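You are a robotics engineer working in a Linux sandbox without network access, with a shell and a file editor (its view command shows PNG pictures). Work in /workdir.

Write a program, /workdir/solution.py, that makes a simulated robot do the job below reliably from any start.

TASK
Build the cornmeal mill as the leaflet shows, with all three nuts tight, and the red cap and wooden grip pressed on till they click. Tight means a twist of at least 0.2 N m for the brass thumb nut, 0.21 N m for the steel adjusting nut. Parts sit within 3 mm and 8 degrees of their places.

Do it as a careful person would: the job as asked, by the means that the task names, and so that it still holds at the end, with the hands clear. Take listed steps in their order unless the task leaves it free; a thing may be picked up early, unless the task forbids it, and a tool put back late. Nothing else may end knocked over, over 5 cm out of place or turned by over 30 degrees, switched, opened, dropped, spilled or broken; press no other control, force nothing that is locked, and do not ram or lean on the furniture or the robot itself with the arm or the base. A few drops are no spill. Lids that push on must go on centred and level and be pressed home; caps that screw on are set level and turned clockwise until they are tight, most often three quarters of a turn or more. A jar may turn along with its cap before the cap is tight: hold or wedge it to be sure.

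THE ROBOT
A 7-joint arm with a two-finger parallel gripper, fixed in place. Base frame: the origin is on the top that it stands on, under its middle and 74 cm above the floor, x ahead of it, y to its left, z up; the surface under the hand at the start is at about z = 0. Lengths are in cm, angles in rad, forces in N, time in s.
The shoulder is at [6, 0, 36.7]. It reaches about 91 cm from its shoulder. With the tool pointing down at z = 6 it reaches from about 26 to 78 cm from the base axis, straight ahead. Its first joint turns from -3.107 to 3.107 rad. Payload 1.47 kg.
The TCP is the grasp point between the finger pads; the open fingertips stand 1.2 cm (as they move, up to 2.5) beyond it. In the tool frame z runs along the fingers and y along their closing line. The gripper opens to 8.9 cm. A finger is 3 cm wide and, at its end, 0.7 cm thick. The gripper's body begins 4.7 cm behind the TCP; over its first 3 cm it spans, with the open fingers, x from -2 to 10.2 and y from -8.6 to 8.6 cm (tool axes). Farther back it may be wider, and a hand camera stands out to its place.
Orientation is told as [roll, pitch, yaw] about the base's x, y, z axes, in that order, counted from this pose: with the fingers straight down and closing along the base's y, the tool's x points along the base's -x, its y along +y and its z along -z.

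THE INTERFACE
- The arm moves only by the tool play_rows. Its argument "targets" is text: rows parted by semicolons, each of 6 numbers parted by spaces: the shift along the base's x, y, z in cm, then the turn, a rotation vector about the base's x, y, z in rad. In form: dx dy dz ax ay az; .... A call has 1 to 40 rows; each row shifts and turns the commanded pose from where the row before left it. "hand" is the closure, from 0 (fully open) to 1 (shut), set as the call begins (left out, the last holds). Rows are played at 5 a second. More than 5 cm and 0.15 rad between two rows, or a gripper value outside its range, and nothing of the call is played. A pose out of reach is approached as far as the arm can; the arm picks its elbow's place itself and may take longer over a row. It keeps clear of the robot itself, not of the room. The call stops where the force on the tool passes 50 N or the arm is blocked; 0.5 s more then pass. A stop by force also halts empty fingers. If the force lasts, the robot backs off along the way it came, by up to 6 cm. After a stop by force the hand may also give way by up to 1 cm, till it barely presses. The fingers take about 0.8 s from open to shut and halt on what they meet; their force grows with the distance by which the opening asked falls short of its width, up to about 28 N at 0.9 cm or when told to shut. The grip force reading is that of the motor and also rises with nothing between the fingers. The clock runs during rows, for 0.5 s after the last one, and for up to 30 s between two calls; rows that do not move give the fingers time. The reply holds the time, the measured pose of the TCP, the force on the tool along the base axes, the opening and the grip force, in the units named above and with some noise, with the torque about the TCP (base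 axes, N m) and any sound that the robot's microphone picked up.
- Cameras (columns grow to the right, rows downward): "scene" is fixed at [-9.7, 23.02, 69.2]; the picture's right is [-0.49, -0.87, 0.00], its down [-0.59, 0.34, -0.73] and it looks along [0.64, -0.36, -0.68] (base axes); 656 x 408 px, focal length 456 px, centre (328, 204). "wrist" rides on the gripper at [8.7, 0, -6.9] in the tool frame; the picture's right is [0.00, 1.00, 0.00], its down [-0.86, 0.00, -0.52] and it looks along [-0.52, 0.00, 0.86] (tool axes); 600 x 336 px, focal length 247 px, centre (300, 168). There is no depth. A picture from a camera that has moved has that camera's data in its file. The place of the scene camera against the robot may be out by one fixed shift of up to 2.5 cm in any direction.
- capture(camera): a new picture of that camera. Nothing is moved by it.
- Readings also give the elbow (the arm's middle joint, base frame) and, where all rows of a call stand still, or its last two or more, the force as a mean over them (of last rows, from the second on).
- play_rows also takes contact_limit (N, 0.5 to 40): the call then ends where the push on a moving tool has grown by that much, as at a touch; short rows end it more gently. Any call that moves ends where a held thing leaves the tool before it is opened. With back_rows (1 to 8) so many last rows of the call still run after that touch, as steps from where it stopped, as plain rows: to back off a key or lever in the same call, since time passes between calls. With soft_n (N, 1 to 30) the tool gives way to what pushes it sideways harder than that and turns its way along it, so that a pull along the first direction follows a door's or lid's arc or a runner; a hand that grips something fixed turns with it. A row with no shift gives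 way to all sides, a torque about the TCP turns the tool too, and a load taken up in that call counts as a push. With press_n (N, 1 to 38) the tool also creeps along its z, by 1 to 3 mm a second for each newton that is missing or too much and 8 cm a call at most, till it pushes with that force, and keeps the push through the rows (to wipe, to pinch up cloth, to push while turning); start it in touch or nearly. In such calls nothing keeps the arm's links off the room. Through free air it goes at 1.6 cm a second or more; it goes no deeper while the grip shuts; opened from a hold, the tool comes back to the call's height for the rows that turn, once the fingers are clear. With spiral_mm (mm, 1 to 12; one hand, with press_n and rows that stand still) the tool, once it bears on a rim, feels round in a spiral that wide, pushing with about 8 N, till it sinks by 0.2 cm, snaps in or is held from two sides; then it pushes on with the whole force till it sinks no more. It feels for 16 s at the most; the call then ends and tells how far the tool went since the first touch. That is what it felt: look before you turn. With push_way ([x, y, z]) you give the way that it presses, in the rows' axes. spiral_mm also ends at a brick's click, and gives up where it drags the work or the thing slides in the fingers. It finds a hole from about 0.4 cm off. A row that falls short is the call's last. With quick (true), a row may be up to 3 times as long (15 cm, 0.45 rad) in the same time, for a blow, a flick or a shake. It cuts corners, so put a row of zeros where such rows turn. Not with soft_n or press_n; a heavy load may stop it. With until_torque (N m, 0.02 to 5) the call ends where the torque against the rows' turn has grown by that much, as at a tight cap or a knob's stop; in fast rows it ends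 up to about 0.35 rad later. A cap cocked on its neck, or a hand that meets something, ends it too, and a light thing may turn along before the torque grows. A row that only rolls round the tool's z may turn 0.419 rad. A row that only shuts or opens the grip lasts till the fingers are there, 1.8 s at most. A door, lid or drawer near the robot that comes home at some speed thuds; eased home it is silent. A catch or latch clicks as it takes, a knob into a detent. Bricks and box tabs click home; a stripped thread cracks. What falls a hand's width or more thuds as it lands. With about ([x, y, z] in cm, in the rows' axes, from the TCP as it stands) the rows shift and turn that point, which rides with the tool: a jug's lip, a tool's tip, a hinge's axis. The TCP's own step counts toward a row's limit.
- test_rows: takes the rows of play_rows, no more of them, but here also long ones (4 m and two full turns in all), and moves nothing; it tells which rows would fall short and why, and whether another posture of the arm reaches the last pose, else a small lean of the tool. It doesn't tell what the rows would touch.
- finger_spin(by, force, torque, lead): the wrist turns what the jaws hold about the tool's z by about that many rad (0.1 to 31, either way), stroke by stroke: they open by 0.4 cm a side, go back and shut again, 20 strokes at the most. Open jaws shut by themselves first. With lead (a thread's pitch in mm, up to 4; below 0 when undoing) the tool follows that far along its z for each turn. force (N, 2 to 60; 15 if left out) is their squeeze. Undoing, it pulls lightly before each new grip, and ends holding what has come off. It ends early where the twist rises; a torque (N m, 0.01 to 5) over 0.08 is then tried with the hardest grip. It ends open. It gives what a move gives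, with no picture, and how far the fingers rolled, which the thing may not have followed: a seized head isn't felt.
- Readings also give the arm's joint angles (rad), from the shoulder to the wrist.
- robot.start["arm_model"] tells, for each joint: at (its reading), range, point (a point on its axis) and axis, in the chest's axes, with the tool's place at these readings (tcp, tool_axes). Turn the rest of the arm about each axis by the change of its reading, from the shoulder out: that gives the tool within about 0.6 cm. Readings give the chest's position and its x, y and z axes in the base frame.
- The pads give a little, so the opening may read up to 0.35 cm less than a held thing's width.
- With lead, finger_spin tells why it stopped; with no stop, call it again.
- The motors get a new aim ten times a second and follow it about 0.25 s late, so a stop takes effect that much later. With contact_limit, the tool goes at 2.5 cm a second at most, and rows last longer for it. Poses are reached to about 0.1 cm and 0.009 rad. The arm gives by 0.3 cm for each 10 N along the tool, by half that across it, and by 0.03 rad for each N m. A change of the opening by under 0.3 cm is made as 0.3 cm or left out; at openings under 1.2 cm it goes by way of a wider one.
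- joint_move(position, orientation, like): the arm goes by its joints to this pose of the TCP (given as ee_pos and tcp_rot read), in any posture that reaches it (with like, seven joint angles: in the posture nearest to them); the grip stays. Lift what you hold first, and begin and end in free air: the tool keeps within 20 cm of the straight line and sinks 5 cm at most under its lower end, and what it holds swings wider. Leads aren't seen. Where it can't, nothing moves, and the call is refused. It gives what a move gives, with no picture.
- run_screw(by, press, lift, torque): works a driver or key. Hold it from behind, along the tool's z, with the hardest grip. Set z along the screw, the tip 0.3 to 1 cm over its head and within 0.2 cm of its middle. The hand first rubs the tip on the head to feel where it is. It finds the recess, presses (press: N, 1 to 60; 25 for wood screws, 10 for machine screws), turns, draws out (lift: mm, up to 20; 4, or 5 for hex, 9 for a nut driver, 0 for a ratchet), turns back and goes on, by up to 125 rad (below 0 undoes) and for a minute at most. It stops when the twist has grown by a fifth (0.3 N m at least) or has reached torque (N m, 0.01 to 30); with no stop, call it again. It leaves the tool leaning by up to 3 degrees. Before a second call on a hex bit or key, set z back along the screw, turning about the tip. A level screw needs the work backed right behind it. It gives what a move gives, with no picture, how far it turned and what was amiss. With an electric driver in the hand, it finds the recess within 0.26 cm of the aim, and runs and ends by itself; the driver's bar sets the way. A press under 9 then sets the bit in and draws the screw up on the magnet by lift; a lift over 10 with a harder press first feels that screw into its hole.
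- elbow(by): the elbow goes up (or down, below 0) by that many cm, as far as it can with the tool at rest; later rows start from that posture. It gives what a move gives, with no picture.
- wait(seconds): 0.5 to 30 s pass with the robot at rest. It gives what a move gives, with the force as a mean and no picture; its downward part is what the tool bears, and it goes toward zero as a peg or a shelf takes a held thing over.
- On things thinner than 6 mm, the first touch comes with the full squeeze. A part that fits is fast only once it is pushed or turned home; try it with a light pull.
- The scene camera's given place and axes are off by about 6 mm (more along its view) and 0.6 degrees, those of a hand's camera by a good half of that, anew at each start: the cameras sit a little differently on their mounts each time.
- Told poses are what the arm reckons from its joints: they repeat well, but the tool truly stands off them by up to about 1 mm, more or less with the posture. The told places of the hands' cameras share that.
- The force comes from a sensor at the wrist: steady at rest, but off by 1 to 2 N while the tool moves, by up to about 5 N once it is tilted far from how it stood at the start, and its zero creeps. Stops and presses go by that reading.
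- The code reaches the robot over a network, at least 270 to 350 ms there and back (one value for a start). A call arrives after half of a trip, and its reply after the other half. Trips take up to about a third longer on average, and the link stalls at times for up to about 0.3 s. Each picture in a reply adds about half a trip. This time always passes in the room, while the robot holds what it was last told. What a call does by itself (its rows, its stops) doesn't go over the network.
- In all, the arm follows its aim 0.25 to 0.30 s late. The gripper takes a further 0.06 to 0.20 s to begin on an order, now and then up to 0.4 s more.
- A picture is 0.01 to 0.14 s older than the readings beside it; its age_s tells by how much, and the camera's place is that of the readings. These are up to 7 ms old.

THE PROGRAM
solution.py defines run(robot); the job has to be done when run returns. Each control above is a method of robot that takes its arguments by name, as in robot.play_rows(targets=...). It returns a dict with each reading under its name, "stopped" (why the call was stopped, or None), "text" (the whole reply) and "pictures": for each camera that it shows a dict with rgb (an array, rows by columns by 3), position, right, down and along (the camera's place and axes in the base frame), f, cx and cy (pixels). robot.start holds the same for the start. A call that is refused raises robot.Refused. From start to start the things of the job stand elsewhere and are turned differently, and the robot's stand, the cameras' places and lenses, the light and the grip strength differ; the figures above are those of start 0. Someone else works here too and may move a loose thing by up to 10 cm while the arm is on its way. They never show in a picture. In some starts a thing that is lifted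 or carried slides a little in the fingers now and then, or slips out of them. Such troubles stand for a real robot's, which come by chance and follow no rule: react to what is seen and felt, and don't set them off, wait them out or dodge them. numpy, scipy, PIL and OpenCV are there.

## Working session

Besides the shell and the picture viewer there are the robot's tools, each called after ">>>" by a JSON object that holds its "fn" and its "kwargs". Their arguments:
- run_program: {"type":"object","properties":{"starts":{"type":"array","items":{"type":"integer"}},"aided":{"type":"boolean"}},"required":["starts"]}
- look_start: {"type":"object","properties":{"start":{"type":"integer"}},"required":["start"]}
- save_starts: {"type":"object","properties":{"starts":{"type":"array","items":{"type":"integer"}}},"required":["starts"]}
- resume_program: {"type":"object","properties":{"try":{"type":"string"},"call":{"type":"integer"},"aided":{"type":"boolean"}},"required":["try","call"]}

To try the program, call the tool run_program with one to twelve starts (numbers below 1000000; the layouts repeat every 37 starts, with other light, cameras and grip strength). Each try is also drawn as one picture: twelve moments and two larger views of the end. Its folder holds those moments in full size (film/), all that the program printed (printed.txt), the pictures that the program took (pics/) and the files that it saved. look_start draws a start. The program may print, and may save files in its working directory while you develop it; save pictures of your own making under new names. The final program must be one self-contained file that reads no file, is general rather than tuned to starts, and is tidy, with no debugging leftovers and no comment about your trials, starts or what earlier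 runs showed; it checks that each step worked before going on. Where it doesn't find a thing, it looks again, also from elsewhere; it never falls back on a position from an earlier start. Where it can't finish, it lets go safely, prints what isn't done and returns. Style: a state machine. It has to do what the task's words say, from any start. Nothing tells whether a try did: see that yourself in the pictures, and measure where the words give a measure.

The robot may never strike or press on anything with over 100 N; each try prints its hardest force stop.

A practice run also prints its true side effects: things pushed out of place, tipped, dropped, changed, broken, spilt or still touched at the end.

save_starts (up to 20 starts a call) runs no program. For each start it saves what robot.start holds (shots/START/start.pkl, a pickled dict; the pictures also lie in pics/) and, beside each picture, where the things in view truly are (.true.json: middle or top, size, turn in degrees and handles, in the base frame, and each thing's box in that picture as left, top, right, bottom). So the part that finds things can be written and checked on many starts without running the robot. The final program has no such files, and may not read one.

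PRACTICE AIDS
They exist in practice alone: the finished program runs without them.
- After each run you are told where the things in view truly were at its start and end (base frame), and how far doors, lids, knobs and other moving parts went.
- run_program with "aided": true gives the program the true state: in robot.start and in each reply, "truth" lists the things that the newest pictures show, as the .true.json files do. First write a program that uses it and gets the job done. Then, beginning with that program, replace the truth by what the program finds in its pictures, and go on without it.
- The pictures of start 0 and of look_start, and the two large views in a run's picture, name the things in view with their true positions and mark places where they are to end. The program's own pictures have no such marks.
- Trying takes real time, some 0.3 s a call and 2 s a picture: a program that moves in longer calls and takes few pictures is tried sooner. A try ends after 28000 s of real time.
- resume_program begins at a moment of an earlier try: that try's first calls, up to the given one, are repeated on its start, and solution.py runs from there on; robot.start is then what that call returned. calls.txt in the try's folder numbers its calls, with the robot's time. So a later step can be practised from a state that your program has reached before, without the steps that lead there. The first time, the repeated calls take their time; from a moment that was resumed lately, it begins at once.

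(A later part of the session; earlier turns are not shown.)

```bash
cd /workdir && cat src/f_arm.py
```

```text
# ---------------------------------------------------------------- the arm

DOWNWARD = np.diag([-1.0, 1.0, -1.0])
TOOL_GIVE = np.diag([0.015, 0.015, 0.03])
JOINT_GIVE = np.diag(0.01 / np.array([1500, 1500, 1000, 1000, 1000, 800, 800]))
FELL_SHORT = "out of reach, approached as far as the arm can"
EASY = np.array([PI, PI, 0, PI, 0, PI, 2.2])


class Setback(Exception):
    """A step did not go as meant."""


def hand_axes(yaw, tilt=0.0, roll=0.0):
    """The tool's axes. At yaw 0 the camera is on the -x side; a positive tilt raises it over the fingers."""
    return rot((0, 0, yaw)) @ rot((0, tilt, 0)) @ rot((roll, 0, 0)) @ DOWNWARD


def bearing(point):
    return math.atan2(point[1] - ARM_AXIS[1], point[0] - ARM_AXIS[0])


class Kinematics:
    """The arm's joints, from the model that the robot tells."""

    def __init__(self, start):
        model, chest = start["arm_model"], np.array(start["chest position"])
        self.rest, self.limits = np.array(model["at"]), np.array(model["range"]).T
        self.points, self.axes = np.array(model["point"]) + chest, np.array(model["axis"], float)
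        self.axes /= np.linalg.norm(self.axes, axis=1)[:, None]
        self.tool = pose(model["tcp"] + chest, Rotation.from_matrix(np.array(model["tool_axes"]).T).as_matrix())

    def forward(self, joints):
        """The tool's pose, and a point on each joint's axis with its direction."""
        turn, shift, points, axes = np.eye(3), np.zeros(3), np.empty((7, 3)), np.empty((7, 3))
        for k, change in enumerate(joints - self.rest):
            points[k], axes[k] = turn @ self.points[k] + shift, turn @ self.axes[k]
            turn = turn @ rot(self.axes[k] * change)
            shift = points[k] - turn @ self.points[k]
        return pose(shift, turn) @ self.tool, points, axes

    def solve(self, target, seed=None):
        """Joint angles for a pose, well inside their ranges and with the elbow upright; None if there are none."""
        heading = bearing(target[:3, 3] - 24 * target[:3, 2])
        if seed is None:
            seed = (heading, 0.3, 0, 1.4, 0, 0.9, wrap(heading - math.atan2(-target[0, 1], target[1, 1]) - PI))
        joints = np.array(seed, float)
        for _ in range(40):
            tool, points, axes = self.forward(joints)
            error = np.r_[(target[:3, 3] - tool[:3, 3]) / 30, rotvec(target[:3, :3] @ tool[:3, :3].T)]
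            slopes = np.vstack([np.cross(axes, tool[:3, 3] - points).T / 30, axes.T])
            pull = (np.clip(joints, -EASY, EASY) - joints) * (0, 0, 0.3, 0.6, 0.15, 0, 0.6)
            damping = np.eye(6) * (1e-5 + 0.05 * error @ error)
            change = pull + slopes.T @ np.linalg.solve(slopes @ slopes.T + damping, error - slopes @ pull)
            if np.abs(change).max() < 4e-3 and np.abs(error).max() < 1e-3:
                break
            joints += change * min(1.0, 0.5 / np.abs(change).max())
            joints[:6] = np.clip(joints[:6], self.limits[0, :6] + 0.08, self.limits[1, :6] - 0.08)
            joints[6] = wrap(joints[6])
        return joints if np.abs(error).max() < 2e-3 and joints[3] > 0.55 and abs(joints[6]) < 2.8 else None

    def give(self, joints):
        """The matrix that tells how far a force moves the fingertips: a push from below also moves them outward."""
        tool, points, axes = self.forward(joints)
        levers = np.cross(axes, apply(tool, (0, 0, 2)) - points)
        return levers.T @ JOINT_GIVE @ levers + tool[:3, :3] @ TOOL_GIVE @ tool[:3, :3].T

    def links(self, joints):
        """The tool's pose, and the middles of balls of 5 cm radius that cover the forearm and the wrist."""
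        tool, points, axes = self.forward(joints)
        forearm = points[5] - np.arange(0, 36, 3.0)[:, None] * axes[4]
        wrist = tool[:3, 3] - np.array([[21.0], [24.0], [27.0]]) * tool[:3, 2]
        return tool, np.vstack([forearm, wrist, (points[5] + wrist[1]) / 2])


class Arm:
    """The robot's controls, in terms of poses. `aim` is the commanded pose, about which the tool wanders a little."""

    def __init__(self, robot):
        self.robot, self.reading, self.kinematics = robot, robot.start, Kinematics(robot.start)
        self.aim, self.correction = self.tool, np.eye(4)

    @property
    def tool(self):
        return pose(self.reading["ee_pos"], hand_axes(*self.reading["tcp_rot"][::-1]))

    @property
    def joints(self):
        return np.array(self.reading["joint angles"])

    @property
    def opening(self):
        return self.reading["opening"]

    @property
    def force(self):
        return np.array(self.reading["wrist_force"])

    @property
    def twist(self):
        return self.reading["moment"][2]

    @property
    def clicked(self):
        return "click" in self.reading["text"]

    def play(self, rows, **options):
        """Plays up to 40 rows that lie on one line; tells why they were stopped, if they were."""
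        text = ";".join(" ".join(f"{value:.5f}" for value in row) for row in rows)
        self.reading = self.robot.play_rows(targets=text, **options)
        whole, tool, stopped = np.sum(rows, 0), self.tool, self.reading["stopped"]
        stopped = stopped or self.reading.get(FELL_SHORT)
        if stopped:
            weights = whole * (1, 1, 1, 100, 100, 100)
            whole *= change_to(self.aim, tool) @ weights / max(1e-9, whole @ weights)
        self.aim = nudged(self.aim, whole)
        unloaded = shifted(tool, -self.kinematics.give(self.joints) @ self.force)
        slack = change_to(self.aim, unloaded)
        if "now the measured one" in self.reading["text"] or norm(slack[:3]) > 2.5 or norm(slack[3:]) > 0.15:
            self.aim = tool
        elif "press_n" in options:
            self.aim = unloaded
        return stopped

    def line(self, target, step=2.0, turn=0.12, **options):
        whole = change_to(self.aim, target)
        count = min(40, max(1, math.ceil(max(norm(whole[:3]) / step, norm(whole[3:]) / turn))))
        return self.play([whole / count] * count, **options)

    def shift(self, shift, step=2.0, **options):
        return self.line(shifted(self.aim, shift), step, **options)

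    def bear(self, place, force):
        """Presses on what the tool touches so as to feel `force`, and stays on the upright line through `place`."""
        level = shifted(place, (self.tool[2, 3] - place[2, 3]) * UP)
        return self.line(shifted(level, -self.kinematics.give(self.joints) @ force), 0.08)

    def press(self, place, most, floor, idle):
        """Pushes down by stages, till the tool has sunk to the height `floor`, something clicks, or it sinks no more
        under the force `most`. `idle` is the force reading without a touch. Tells whether there was a click."""
        for _ in range(40):
            height, felt = self.tool[2, 3], self.force - idle
            push = min(most, max(0.0, felt[2]) + 4.5)
            stopped = self.bear(place, np.r_[0.6 * felt[:2], push])
            if self.clicked or stopped or self.tool[2, 3] < floor or push == most and self.tool[2, 3] > height - 0.015:
                break
        return self.clicked

    def turn(self, angle, step=0.4, sink=0.0, **options):
        """Turns the tool about the upright through it, counter-clockwise, as it sinks by `sink`."""
        count = min(40, max(1, math.ceil(abs(angle) / step)))
        return self.play([np.array([0, 0, -sink, 0, 0, angle]) / count] * count, **options)

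    def swing(self, target, joints):
        angles = Rotation.from_matrix(target[:3, :3] @ DOWNWARD).as_euler("xyz")
        try:
            self.reading = self.robot.joint_move(position=target[:3, 3].tolist(), orientation=angles.tolist(),
                                                 like=joints.tolist())
        except self.robot.Refused as refusal:
            raise Setback(f"a move was refused ({refusal})") from refusal
        self.aim = self.tool if self.reading["stopped"] else target
        return self.reading["stopped"]

    def grip(self, opening):
        self.play([np.zeros(6)] * 4, hand=float(np.clip(1 - opening / WIDEST, 0, 1)))

    def rest(self, seconds=0.5):
        self.reading = self.robot.wait(seconds=seconds)

    def look(self):
        self.rest()
        return View(self.robot.capture(camera="wrist")["pictures"]["wrist"], self.opening, self.correction)


class Pilot:
    """Keeps the arm clear of things. `load` is the held thing's shape with its pose in the tool's frame."""

    def __init__(self, arm, kinematics, world):
        self.arm, self.kinematics, self.world = arm, kinematics, world

    def obstacles(self, but=()):
        found = [(thing.kind.shape, thing.frame) for thing in self.world.things if thing not in but]
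        return found + [(STAND, np.eye(4))] + [(WALL, thing.frame) for thing in self.world.all(LEAFLET)]

    @staticmethod
    def room(bodies, obstacles, cap=3.0, table=True):
        """The least gap, up to `cap`, between the bodies and the obstacles or the table."""
        for shape, frame in bodies:
            if table:
                cap = min(cap, float((shape.skin @ frame[2, :3]).min() + frame[2, 3]))
            for other, other_frame in obstacles:
                cap = gap(shape, frame, other, other_frame, cap)
                if cap < 0:
                    return cap
        return cap

    def arm_room(self, joints, obstacles, cap=3.0):
        balls = self.kinematics.links(joints)[1]
        return min(shape.distance(apply(inv(frame), balls), cap + 5) for shape, frame in obstacles
                   if shape is not STAND) - 5 if len(obstacles) > 1 else cap

    def room_at(self, joints, opening, load, obstacles, cap=3.0, tool=None):
        tool = self.kinematics.forward(joints)[0] if tool is None else tool
        bodies = [(pads(opening), tool), (hand(opening), tool)] + ([(load[0], tool @ load[1])] if load else [])
        return min(self.room(bodies, obstacles, cap), self.arm_room(joints, obstacles, cap))

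    def waypoints(self, first, second, level):
        """Postures from one posture to another, by the joints; with `level`, such that what is held stays upright."""
        kinematics, change = self.kinematics, second - first
        legs = math.ceil(max(abs(change[0]) / 1.2, np.abs(change).max() / (0.7 if level else 3.2), 0.1))
        postures = [first + change * leg / legs for leg in range(legs + 1)]
        ends = [kinematics.forward(joints)[0] for joints in (first, second)]
        for leg in range(1, legs if level else 1):
            tool = kinematics.forward(postures[leg])[0]
            turn = tool[:3, :3] @ ends[0][:3, :3].T
            axes = rot((0, 0, math.atan2(turn[1, 0] - turn[0, 1], turn[0, 0] + turn[1, 1]))) @ ends[0][:3, :3]
            place = (*tool[:2, 3], max(tool[2, 3], min(end[2, 3] for end in ends)))
            better = kinematics.solve(pose(place, axes), postures[leg])
            if better is not None and np.abs(better - postures[leg]).max() < 0.9:
                postures[leg] = better
        return postures

    def route(self, start, goal, opening, load=None, but=()):
        """Postures that lead clear of all things from over one posture to over another, as low as can be; or None."""
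        obstacles, forward = self.obstacles(but), self.kinematics.forward
        ends = [self.room_at(joints, opening, load, obstacles) for joints in (start, goal)]

        def clear(first, second, margin, straight=False):
            tool, shift = forward(first)[0], forward(second)[0][:3, 3] - forward(first)[0][:3, 3]
            count = int(max(norm(shift) / 1.5, np.abs(second - first).max() / 0.07)) + 2
            return all(self.room_at(first + share * (second - first), opening, load, obstacles, margin + 0.1,
                                    shifted(tool, share * shift) if straight else None) > margin
                       for share in np.arange(1, count + 1) * 0.618 % 1)

        def raised(joints, height):
            tool = forward(joints)[0]
            if height < tool[2, 3] + 1:
                return joints
            target = shifted(tool, (height - tool[2, 3]) * UP)
            near = self.kinematics.solve(target, joints)
            return self.kinematics.solve(target) if near is None else near

        lowest = min(forward(joints)[0][2, 3] for joints in (start, goal))
        for height in lowest + np.arange(0, 40, 3.0):
            first, second = raised(start, height), raised(goal, height)
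            if first is None or second is None:
                continue
            postures = [first, *self.waypoints(first, second, load is not None)[1:-1], second]
            if (all(clear(*leg, 2.0) for leg in zip(postures, postures[1:]))
                    and (first is start or clear(start, first, min(0.6, ends[0] - 0.2), True))
                    and (second is goal or clear(second, goal, min(0.6, ends[1] - 0.2), True))):
                return postures
        return None

    def travel(self, target, load=None, but=(), joints=None):
        """Takes the tool to a pose: straight up, across by the joints and straight down."""
        arm, forward = self.arm, self.kinematics.forward
        goal, stopped = self.kinematics.solve(target) if joints is None else joints, None
        for _ in range(3):
            start = arm.joints
            postures = None if goal is None or stopped else self.route(start, goal, round(arm.opening, 1), load, but)
            if postures is None:
                raise Setback("there is no clear way")
            stopped = postures[0] is not start and arm.line(forward(postures[0])[0], 3.0)
            if np.abs(arm.joints - postures[0]).max() < 0.3:
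                break
        for posture in postures[1:]:
            stopped = stopped or arm.swing(forward(posture)[0], posture)
        stopped = stopped or (postures[-1] is not goal and arm.line(target, 3.0))
        if stopped:
            raise Setback(f"the arm was stopped on its way ({stopped})")

    def viewpoint(self, point, distance, twist=0.0, tilt=0.5, roll=0.0, aside=0.0, above=0.0):
        """A pose, with its posture, from which the camera looks at a point; or None if it is not free."""
        axes = hand_axes(bearing(point) + PI + twist, tilt, roll)
        mount = axes @ CAMERA_MOUNT[:3]
        target = pose(point - mount @ [aside, -above, distance, 1], axes)
        joints = self.kinematics.solve(target)
        if joints is None or self.room_at(joints, WIDEST, None, self.obstacles()) < 2.5:
            return None
        return target, joints
```

```bash
cd /workdir && cat src/g_plan.py src/h_scout.py
```

```text
# ---------------------------------------------------------------- how things are held

TURNS = 24


class Grasp:
    """The tool's pose in a thing's frame. The hand comes and goes along `way`; `loose` is the opening for that."""

    def __init__(self, frame, width, cost, way=UP, slack=1.4):
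        self.frame, self.width, self.cost, self.way = frame, width, cost, np.asarray(way, float)
        self.loose = round(min(WIDEST, width + slack), 1)


def side_grasps(width, low, tilts, loss=0.4, at=(0, 0), turns=range(TURNS), most=PAD_HALF, slack=1.4):
    """Rings of grasps on an upright wall, one ring for each tilt, the best first. The pads reach down to the
    height `low`; tilted, they hold nearer to their lowest corner, so as to lose at most `loss` of the wall."""
    rings = []
    for rank, tilt in enumerate(tilts):
        inset = min(most, loss / max(abs(math.sin(tilt)), 1e-6))
        touch = np.array([(inset - PAD_HALF) * math.copysign(1, tilt), 0, fingertip(width)])
        spot = np.array([*at, low + inset * abs(math.sin(tilt))])
        axes = {turn: hand_axes(2 * PI * turn / TURNS, tilt) for turn in turns}
        rings.append({turn: Grasp(pose(spot - axes[turn] @ touch, axes[turn]), width, 0.25 * rank, UP, slack)
                      for turn in turns})
    return rings


def rim_grasps():
    """Grasps on the hopper's sloping wall, with one finger inside it."""
    slope, rings = math.atan2(4.71 - 2.14, 4.2 - 0.88), []
    for side in (-1, 1):
        axes = hand_axes(0, 0, -side * slope)
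        frame = pose(np.array([0, side * 4.35, 4.2]) + axes[:, 2] * (1.6 - fingertip(0.65)), axes)
        ring = {turn: upright(yaw=2 * PI * turn / TURNS) @ frame for turn in range(TURNS)}
        rings.append({turn: Grasp(tool, 0.65, 0.0, -tool[:3, 2], 1.8) for turn, tool in ring.items()})
    return rings


ANY_TILT = (0.0, 0.25, -0.25, 0.5, -0.45, 0.7, -0.6)
STEEP = (0.6, 0.55, 0.65, 0.5, 0.7)
ACROSS_CRANK = [turn for turn in range(TURNS) if turn % 12 in (11, 0, 1)]
GRASPS = {
    BOX: side_grasps(1.6, 0.75, ANY_TILT[:4], 1.5, (0, -6.05), (6, 18)),
    DOWEL: side_grasps(1.0, 1.05, (-0.4, -0.45), 1.0, most=2.2, slack=0.9),
    LOWER: side_grasps(5.74, 0.3, STEEP, slack=1.0),
    BEARING: side_grasps(2.12, 0.13, STEEP, 0.22),
    UPPER: side_grasps(2.28, 5.3, (0.0, 0.5, 0.6), 1.0),
    HOUSING: side_grasps(5.18, 4.3, STEEP),
    THUMB_NUT: side_grasps(2.42, 0.45, ANY_TILT[:1]),
    HOPPER: rim_grasps(),
    CRANK: side_grasps(3.4, 0.15, ANY_TILT, 0.3, turns=ACROSS_CRANK),
    SPACER: side_grasps(2.9, 0.13, ANY_TILT, 0.22),
    STEEL_NUT: side_grasps(3.04, 0.3, ANY_TILT[:1]),
    GRIP: side_grasps(2.94, 2.4, ANY_TILT, 1.0),
    CAP: side_grasps(1.74, 0.35, ANY_TILT),
}
SHIFTING_GRASPS = {
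    BOX: side_grasps(6.5, 1.0, ANY_TILT, 0.8, turns=(6, 18)),
    LOWER: side_grasps(5.74, 0.3, ANY_TILT),
    BEARING: side_grasps(2.12, 0.13, ANY_TILT, 0.22),
    UPPER: side_grasps(2.28, 5.3, ANY_TILT, 1.0),
    HOUSING: side_grasps(5.18, 4.3, ANY_TILT + (0.85,)),
    THUMB_NUT: side_grasps(2.42, 0.3, ANY_TILT),
    CRANK: side_grasps(0.79, 1.5, ANY_TILT, 0.6, (CRANK_PIN_X, 0)),
    STEEL_NUT: side_grasps(3.04, 0.2, ANY_TILT),
}


class Step:
    """One part of the leaflet: its seat on the base, and the heights of its foot at which it meets a guide on its
    way down. It may be let go `short` above its seat, and `finish` names the state that makes it fast. Where it
    sits on a part that has play, `rider` is that part with the seat on it."""

    def __init__(self, kind, seat, gates, finish="check", short=0.0, rider=None):
        self.kind, self.seat, self.gates = kind, seat, gates
        self.finish, self.short, self.rider = finish, short, rider


LOWER_TOP = DECK + 1.77
UPPER_FOOT = 8.1
UPPER_TOP, SHOULDER, HOUSING_TOP = UPPER_FOOT + 8.61, UPPER_FOOT + 7.34, DECK + 5.78
DOWEL_FOOT = 4.75
LEAD = 0.1 / (2 * PI)
STEPS = (
    [Step(BOX, upright(0, SLOT_MOUTH + 4.2, APRON), (), "push")]
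    + [Step(DOWEL, upright(x, 0, DOWEL_FOOT), (DECK,), "press", 0.8) for x in (-DOWEL_X, DOWEL_X)]
    + [Step(LOWER, upright(0, 0, DECK), (SPINDLE_TOP, DOWEL_FOOT + 3), short=0.4),
       Step(BEARING, upright(0, 0, LOWER_TOP), (SPINDLE_TOP,)),
       Step(UPPER, upright(0, 0, UPPER_FOOT), (SPINDLE_TOP, LOWER_TOP + 0.88)),
       Step(HOUSING, upright(0, 0, DECK), (SPINDLE_TOP, UPPER_FOOT + 1.57, STUD_TOP))]
    + [Step(THUMB_NUT, upright(x, 0, DECK + 0.69), (STUD_TOP,), "screw") for x in (-STUD_X, STUD_X)]
    + [Step(HOPPER, upright(0, 0, HOUSING_TOP - 0.88), (SPINDLE_TOP, HOUSING_TOP), rider=(HOUSING, upright())),
       Step(CRANK, upright(0, 0, SHOULDER), (SPINDLE_TOP, UPPER_TOP), rider=(UPPER, upright())),
       Step(SPACER, upright(0, 0, UPPER_TOP), (SPINDLE_TOP,)),
       Step(STEEL_NUT, upright(0, 0, UPPER_TOP + 0.85), (SPINDLE_TOP,), "screw"),
       Step(GRIP, upright(CRANK_PIN_X, 0, SHOULDER + 1.2), (SHOULDER + 3.5,), "press",
            rider=(CRANK, upright(CRANK_PIN_X))),
       Step(CAP, upright(0, 0, SPINDLE_TOP - 0.8), (SPINDLE_TOP,), "press")])


def box_poses(depth):
    """The box's poses on the base as it goes in nose first, clear of a tray's rim, and is set level."""
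    mouth = pose((0, SLOT_MOUTH, APRON + 0.36), rot((-0.06, 0, 0)))
    return [mouth @ upright(0, -5.3), mouth @ upright(0, 0.4), upright(0, SLOT_MOUTH - 4.15 + depth, APRON + 0.08)]


class Plan:
    """A grasp, and the poses through which the held thing goes to where it is let go. From there a nut can be
    turned clockwise by `stroke`."""

    def __init__(self, grasp, poses, parking=False, stroke=0.0):
        self.grasp, self.poses, self.parking, self.stroke = grasp, poses, parking, stroke


class Planner:
    """Chooses grasps that the arm reaches, clear of everything, both where a thing is and where it goes."""

    def __init__(self, pilot):
        self.pilot, self.world, self.kinematics = pilot, pilot.world, pilot.kinematics

    def strain(self, tool, openings, obstacles, rise=6.0):
        """How awkward a pose of the tool is, and the rise from it; infinite if it can't be taken."""
        joints = self.kinematics.solve(tool)
        if joints is None or self.kinematics.solve(shifted(tool, rise * UP), joints) is None:
            return math.inf
        room = min(1.0, self.pilot.arm_room(joints, obstacles) - 0.5)
        for opening in openings:
            if room > 0.2:
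                room = self.pilot.room([(hand(opening), tool), (pads(opening), shifted(tool, UP))], obstacles, room)
        if room > 0.2:
            walls = [(shape, frame) for shape, frame in obstacles if frame[2, 3] < 3 and shape is not BASE.shape]
            room = self.pilot.room([(pads(max(openings)), tool)], walls, room, table=False)
        if room <= 0.2:
            return math.inf
        return (1.5 * (1 - room) + 0.4 * max(0, abs(joints[6]) - 1.8) + max(0, 0.8 - joints[3])
                + max(0, joints[3] - 2.8) + max(0, abs(joints[4]) - 1.0) + max(0, 0.3 - joints[5]))

    def pick_strain(self, kind, frame, grasp, but):
        obstacles = self.pilot.obstacles(but)
        own = [] if kind is HOPPER else [(kind.shape, frame)]
        return self.strain(frame @ grasp.frame, (grasp.loose,), obstacles + own)

    def put_strain(self, kind, poses, grasp, but):
        obstacles, total = self.pilot.obstacles(but), 0.0
        for frame in poses[::-1]:
            openings = (round(grasp.width, 1), grasp.loose) if frame is poses[-1] else (round(grasp.width, 1),)
            total = max(total, self.strain(frame @ grasp.frame, openings, obstacles, 3.0))
            if total == math.inf:
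                break
        return total

    def best(self, kind, frame, rings, poses, period, but, but_at_goal=None):
        """The cheapest grasp that takes a thing from `frame` through the poses, which may be turned by any multiple
        of `period`. Returns the cost and the plan."""
        def wrist(tool):
            return abs(wrap(bearing(tool[:3, 3]) - math.atan2(-tool[0, 1], tool[1, 1]) - PI))

        def turned(change):
            return [each @ upright(yaw=2 * PI * change / TURNS) for each in poses]

        stride, options, known = max(1, round(period * TURNS / (2 * PI))), [], {}
        for number, ring in enumerate(rings):
            for turn, grasp in ring.items():
                for change in range(0, TURNS, stride):
                    twists = wrist(frame @ grasp.frame), wrist(turned(change)[-1] @ grasp.frame)
                    options.append((grasp.cost + 0.05 * sum(twists), number, turn, change))
        least, plan = math.inf, None
        for cost, number, turn, change in sorted(options):
            if cost >= least - 0.1:
                break
            grasp, start, goal = rings[number][turn], ("pick", number, turn), ("put", number, (turn + change) % TURNS)
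            if start not in known:
                known[start] = self.pick_strain(kind, frame, grasp, but)
            if cost + known[start] < least and goal not in known:
                known[goal] = self.put_strain(kind, turned(change), grasp, but_at_goal or but)
            if cost + known[start] + known.get(goal, math.inf) < least:
                least, plan = cost + known[start] + known[goal], Plan(grasp, turned(change))
        return least, plan

    def to_seat(self, thing, frame, step):
        """The plan that takes a thing from `frame` to the step's seat, or None."""
        base = self.world.first(BASE).frame
        if step.kind is BOX:
            routes = [[base @ each for each in box_poses(depth)] for depth in (6.5, 5.6, 4.7)]
            routes = [poses for poses in routes if self.box_fits(thing, poses)]
        else:
            heights = step.gates[0] + 0.5 - step.seat[2, 3], step.short
            routes = [[shifted(base @ step.seat, height * UP) for height in heights]]
        if step.finish == "screw":
            return self.to_thread(thing, frame, routes[0])
        plans = (self.best(step.kind, frame, GRASPS[step.kind], poses, step.kind.period, (thing,))[1]
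                 for poses in routes)
        return next(filter(None, plans), None)

    def to_thread(self, nut, frame, poses):
        """The plan that sets a nut on its thread where the hand has the longest clockwise stroke before it."""
        ring, obstacles = GRASPS[nut.kind][0], self.pilot.obstacles((nut,))
        free = [all(self.strain(each @ grasp.frame, (grasp.loose,), obstacles, 3.0) < math.inf for each in poses)
                for grasp in ring.values()]
        lengths = [next((n for n in range(13) if not free[(turn - n) % TURNS]), 13) for turn in ring]
        strains = [self.pick_strain(nut.kind, frame, grasp, (nut,)) for grasp in ring.values()]
        start, turn = int(np.argmax(lengths)), int(np.argmin(strains))
        if lengths[start] < 3 or strains[turn] == math.inf:
            return None
        turned = upright(yaw=2 * PI * (start - turn) / TURNS)
        return Plan(ring[turn], [each @ turned for each in poses], stroke=2 * PI * (lengths[start] - 1) / TURNS)

    def presser(self, thing, top):
        """The handiest pose of the shut fingers on the point `top` of a thing, or None. They lean, and bear on it
        near their edge, only where the hand has no room otherwise."""
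        obstacles, heading = self.pilot.obstacles((thing,)), yaw_of(self.world.first(BASE).frame)
        least, chosen = math.inf, None
        for tilt, offset in ((0.0, 0.0), (0.12, 0.9), (0.12, 1.2), (0.18, 1.2), (0.25, 1.2), (-0.35, -1.2)):
            for turn in range(TURNS):
                if 2 * abs(tilt) < least:
                    axes = hand_axes(heading + 2 * PI * turn / TURNS, tilt)
                    tool = pose(top - axes @ (offset, 0, fingertip(0)), axes)
                    cost = 2 * abs(tilt) + self.strain(tool, (0.0,), obstacles, 3.0)
                    if cost < least:
                        least, chosen = cost, tool
        return chosen

    def box_fits(self, box, poses):
        others = self.pilot.obstacles((box, self.world.first(BASE)))
        return all(self.pilot.room([(BOX.shape, frame)], others, table=False) > 0.05 for frame in poses)

    def free_spots(self, thing):
        """Poses on the trays where a thing has room, the roomiest and handiest first."""
        others, kind, spots = self.pilot.obstacles((thing,)), thing.kind, []
        yaws = np.arange(0, kind.period, PI / 4) if kind.period > 1.1 else [yaw_of(thing.frame)]
        for tray_ in self.world.all(*TRAYS):
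            for x in (-8, -4, 0, 4, 8):
                for y in (-10, -5, 0, 5, 10):
                    for yaw in yaws:
                        middle = apply(tray_.frame, (x, y, TRAY_FLOOR))
                        frame = upright(*middle, yaw) @ upright(*-kind.shape.middle[:2])
                        room = self.pilot.room([(kind.shape, frame)], others, 4.0, table=False)
                        if room > 1.0:
                            spots.append((abs(norm(middle - ARM_AXIS) - 48) / 10 - room / 2, len(spots), frame))
        return [frame for _, _, frame in sorted(spots)]

    def parking(self, thing, step):
        """The plan that sets a thing down where it can be taken to its seat from, or None."""
        rings = SHIFTING_GRASPS.get(thing.kind, []) + GRASPS[thing.kind]
        rings = [{turn: grasp for turn, grasp in ring.items()
                  if self.pick_strain(thing.kind, thing.frame, grasp, (thing,)) < math.inf} for ring in rings]
        for spot in self.free_spots(thing)[:60]:
            plan = self.best(thing.kind, thing.frame, rings, [spot], thing.kind.period, (thing,))[1]
            if plan and self.to_seat(thing, plan.poses[-1], step):
                return Plan(plan.grasp, plan.poses, parking=True)
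        return None


# ---------------------------------------------------------------- looking round

OVERVIEWS = ((34, 1.0, 0.1), (40, 0.65, 0.6), (40, -0.1, 0.6), (34, 0.0, 0.1))
SIDE_VIEWS = ((36, 1.7, 0.5), (36, -0.9, 0.5))
# twist, tilt and roll of the hand, the camera's distance, the base's offset in the picture, and the opening
ROUND_VIEWS = ((-2.4, 0, 0, 31, 0, 8.9), (-1.5, -0.4, 0, 30, 7, 8.9), (-0.7, 0.3, 0, 33, -9, 5.3),
               (0, 0, 0.35, 31, 0, 5.3), (0.9, 0.5, 0, 30, 0, 2.7), (2.3, -0.3, 0, 31, -6, 8.9))


class Scout:
    """Takes the camera to where it sees things, and keeps the world up to date."""

    def __init__(self, pilot):
        self.pilot, self.arm, self.world = pilot, pilot.arm, pilot.world

    def view_from(self, radius, heading, tilt):
        place = ARM_AXIS + (radius * math.cos(heading), radius * math.sin(heading), 35)
        self.pilot.travel(pose(place, hand_axes(heading + PI, tilt)))
        return self.arm.look()

    def view_of(self, point, distance, twist=0.0, tilts=(0.5, 0.7, 0.3, 0.9, 0.0), roll=0.0, aside=0.0, above=0.0):
        """A list with a view of the point, or an empty one if there is no room for that."""
        for extra in (0, 4, 8):
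            for tilt in tilts:
                spot = self.pilot.viewpoint(point, distance + extra, twist, tilt, roll, aside, above)
                if spot:
                    self.pilot.travel(spot[0], joints=spot[1])
                    return [self.arm.look()]
        return []

    def survey(self):
        """Finds the base, calibrates the camera on it, and finds everything else."""
        arm, world = self.arm, self.world
        world.things = []
        arm.shift(max(0.0, 35 - arm.tool[2, 3]) * UP, 4.0, hand=1.0)
        views = [self.view_from(*spot) for spot in OVERVIEWS]
        if not world.search([BASE], views):
            views += [self.view_from(*spot) for spot in SIDE_VIEWS]
            if not world.search([BASE], views):
                raise Setback("the mill base is not in sight")
        base = world.first(BASE)
        world.search([LEAFLET], views, base.position, 40)
        around_base = []
        for twist, tilt, roll, distance, aside, opening in ROUND_VIEWS:
            arm.grip(opening)
            around_base += self.view_of(base.position + 8 * UP, distance, twist, (tilt,), roll, aside)
        frame, arm.correction, agreed = calibrate(base.frame, around_base)
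        if len(around_base) < 4 or agreed < 0.55:
            raise Setback("the pictures of the mill base do not agree")
        base.frame, world.things = upright(*frame[:2, 3], 0, yaw_of(frame)), [base]
        for view in views + around_base:
            view.correct(arm.correction)
        world.search([LEAFLET], views + around_base, base.position, 40)
        world.search(list(TRAYS), views + around_base)
        arm.grip(0)
        for thing in world.all(*TRAYS):
            views += self.view_of(thing.position, 38, 0.0, above=7) + self.view_of(thing.position, 30, 0.6, above=4)
        world.search(PARTS + [RACK], views)
        self.find_dowels(views, 2)

    def find_dowels(self, views, count):
        for rack in self.world.all(RACK):
            rated = [self.world.rate(DOWEL, rack.frame @ upright(x, 0, 0.3), views) for x in (-2.5, 2.5)]
            rated = [(sureness, frame) for sureness, frame in rated if sureness > SURE
                     and all(norm(frame[:3, 3] - other.position) > 1 for other in self.world.all(DOWEL))]
            self.world.things += [Thing(DOWEL, frame) for _, frame in sorted(rated, key=lambda r: -r[0])[:count]]

    def seek(self, kind, near=None):
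        """Looks for a thing that is missing: first round the place where it was, then everywhere."""
        world, views = self.world, []
        self.arm.grip(0)
        spots = [(near, 30, twist) for twist in (0.0, 1.2, -1.2) if near is not None]
        spots += [(thing.position, 34, twist) for twist in (-0.7, 1.3) for thing in world.all(*TRAYS, BASE)]
        for point, distance, twist in spots:
            views += self.view_of(point, distance, twist, above=5)
            if kind is DOWEL:
                self.find_dowels(views[-3:], 1)
            elif views:
                world.search([kind], views[-3:])
            if any(not thing.fitted for thing in world.all(kind)):
                return True
        return kind is not DOWEL and bool(world.search([kind], [self.view_from(*spot) for spot in OVERVIEWS]))

    def confirm(self, thing, view):
        """Brings a thing's pose up to date from a view. A thing that has gone from there is looked for round
        about in that view, and forgotten if it is not found. Tells whether it was where it was thought to be."""
        world = self.world
        sureness, frame = world.rate(thing.kind, thing.frame, [view], (thing,))
        print('confirm', thing.kind.name, round(sureness, 2), frame[:3, 3] - thing.position, wrap(yaw_of(frame) - yaw_of(thing.frame)))  #D
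        if sureness > 0.38 and norm(frame[:3, 3] - thing.position) < 0.7:
            thing.frame = frame
            return True
        world.things.remove(thing)
        if thing.kind is not DOWEL:
            world.search([thing.kind], [view], thing.position, 14)
        return False
```

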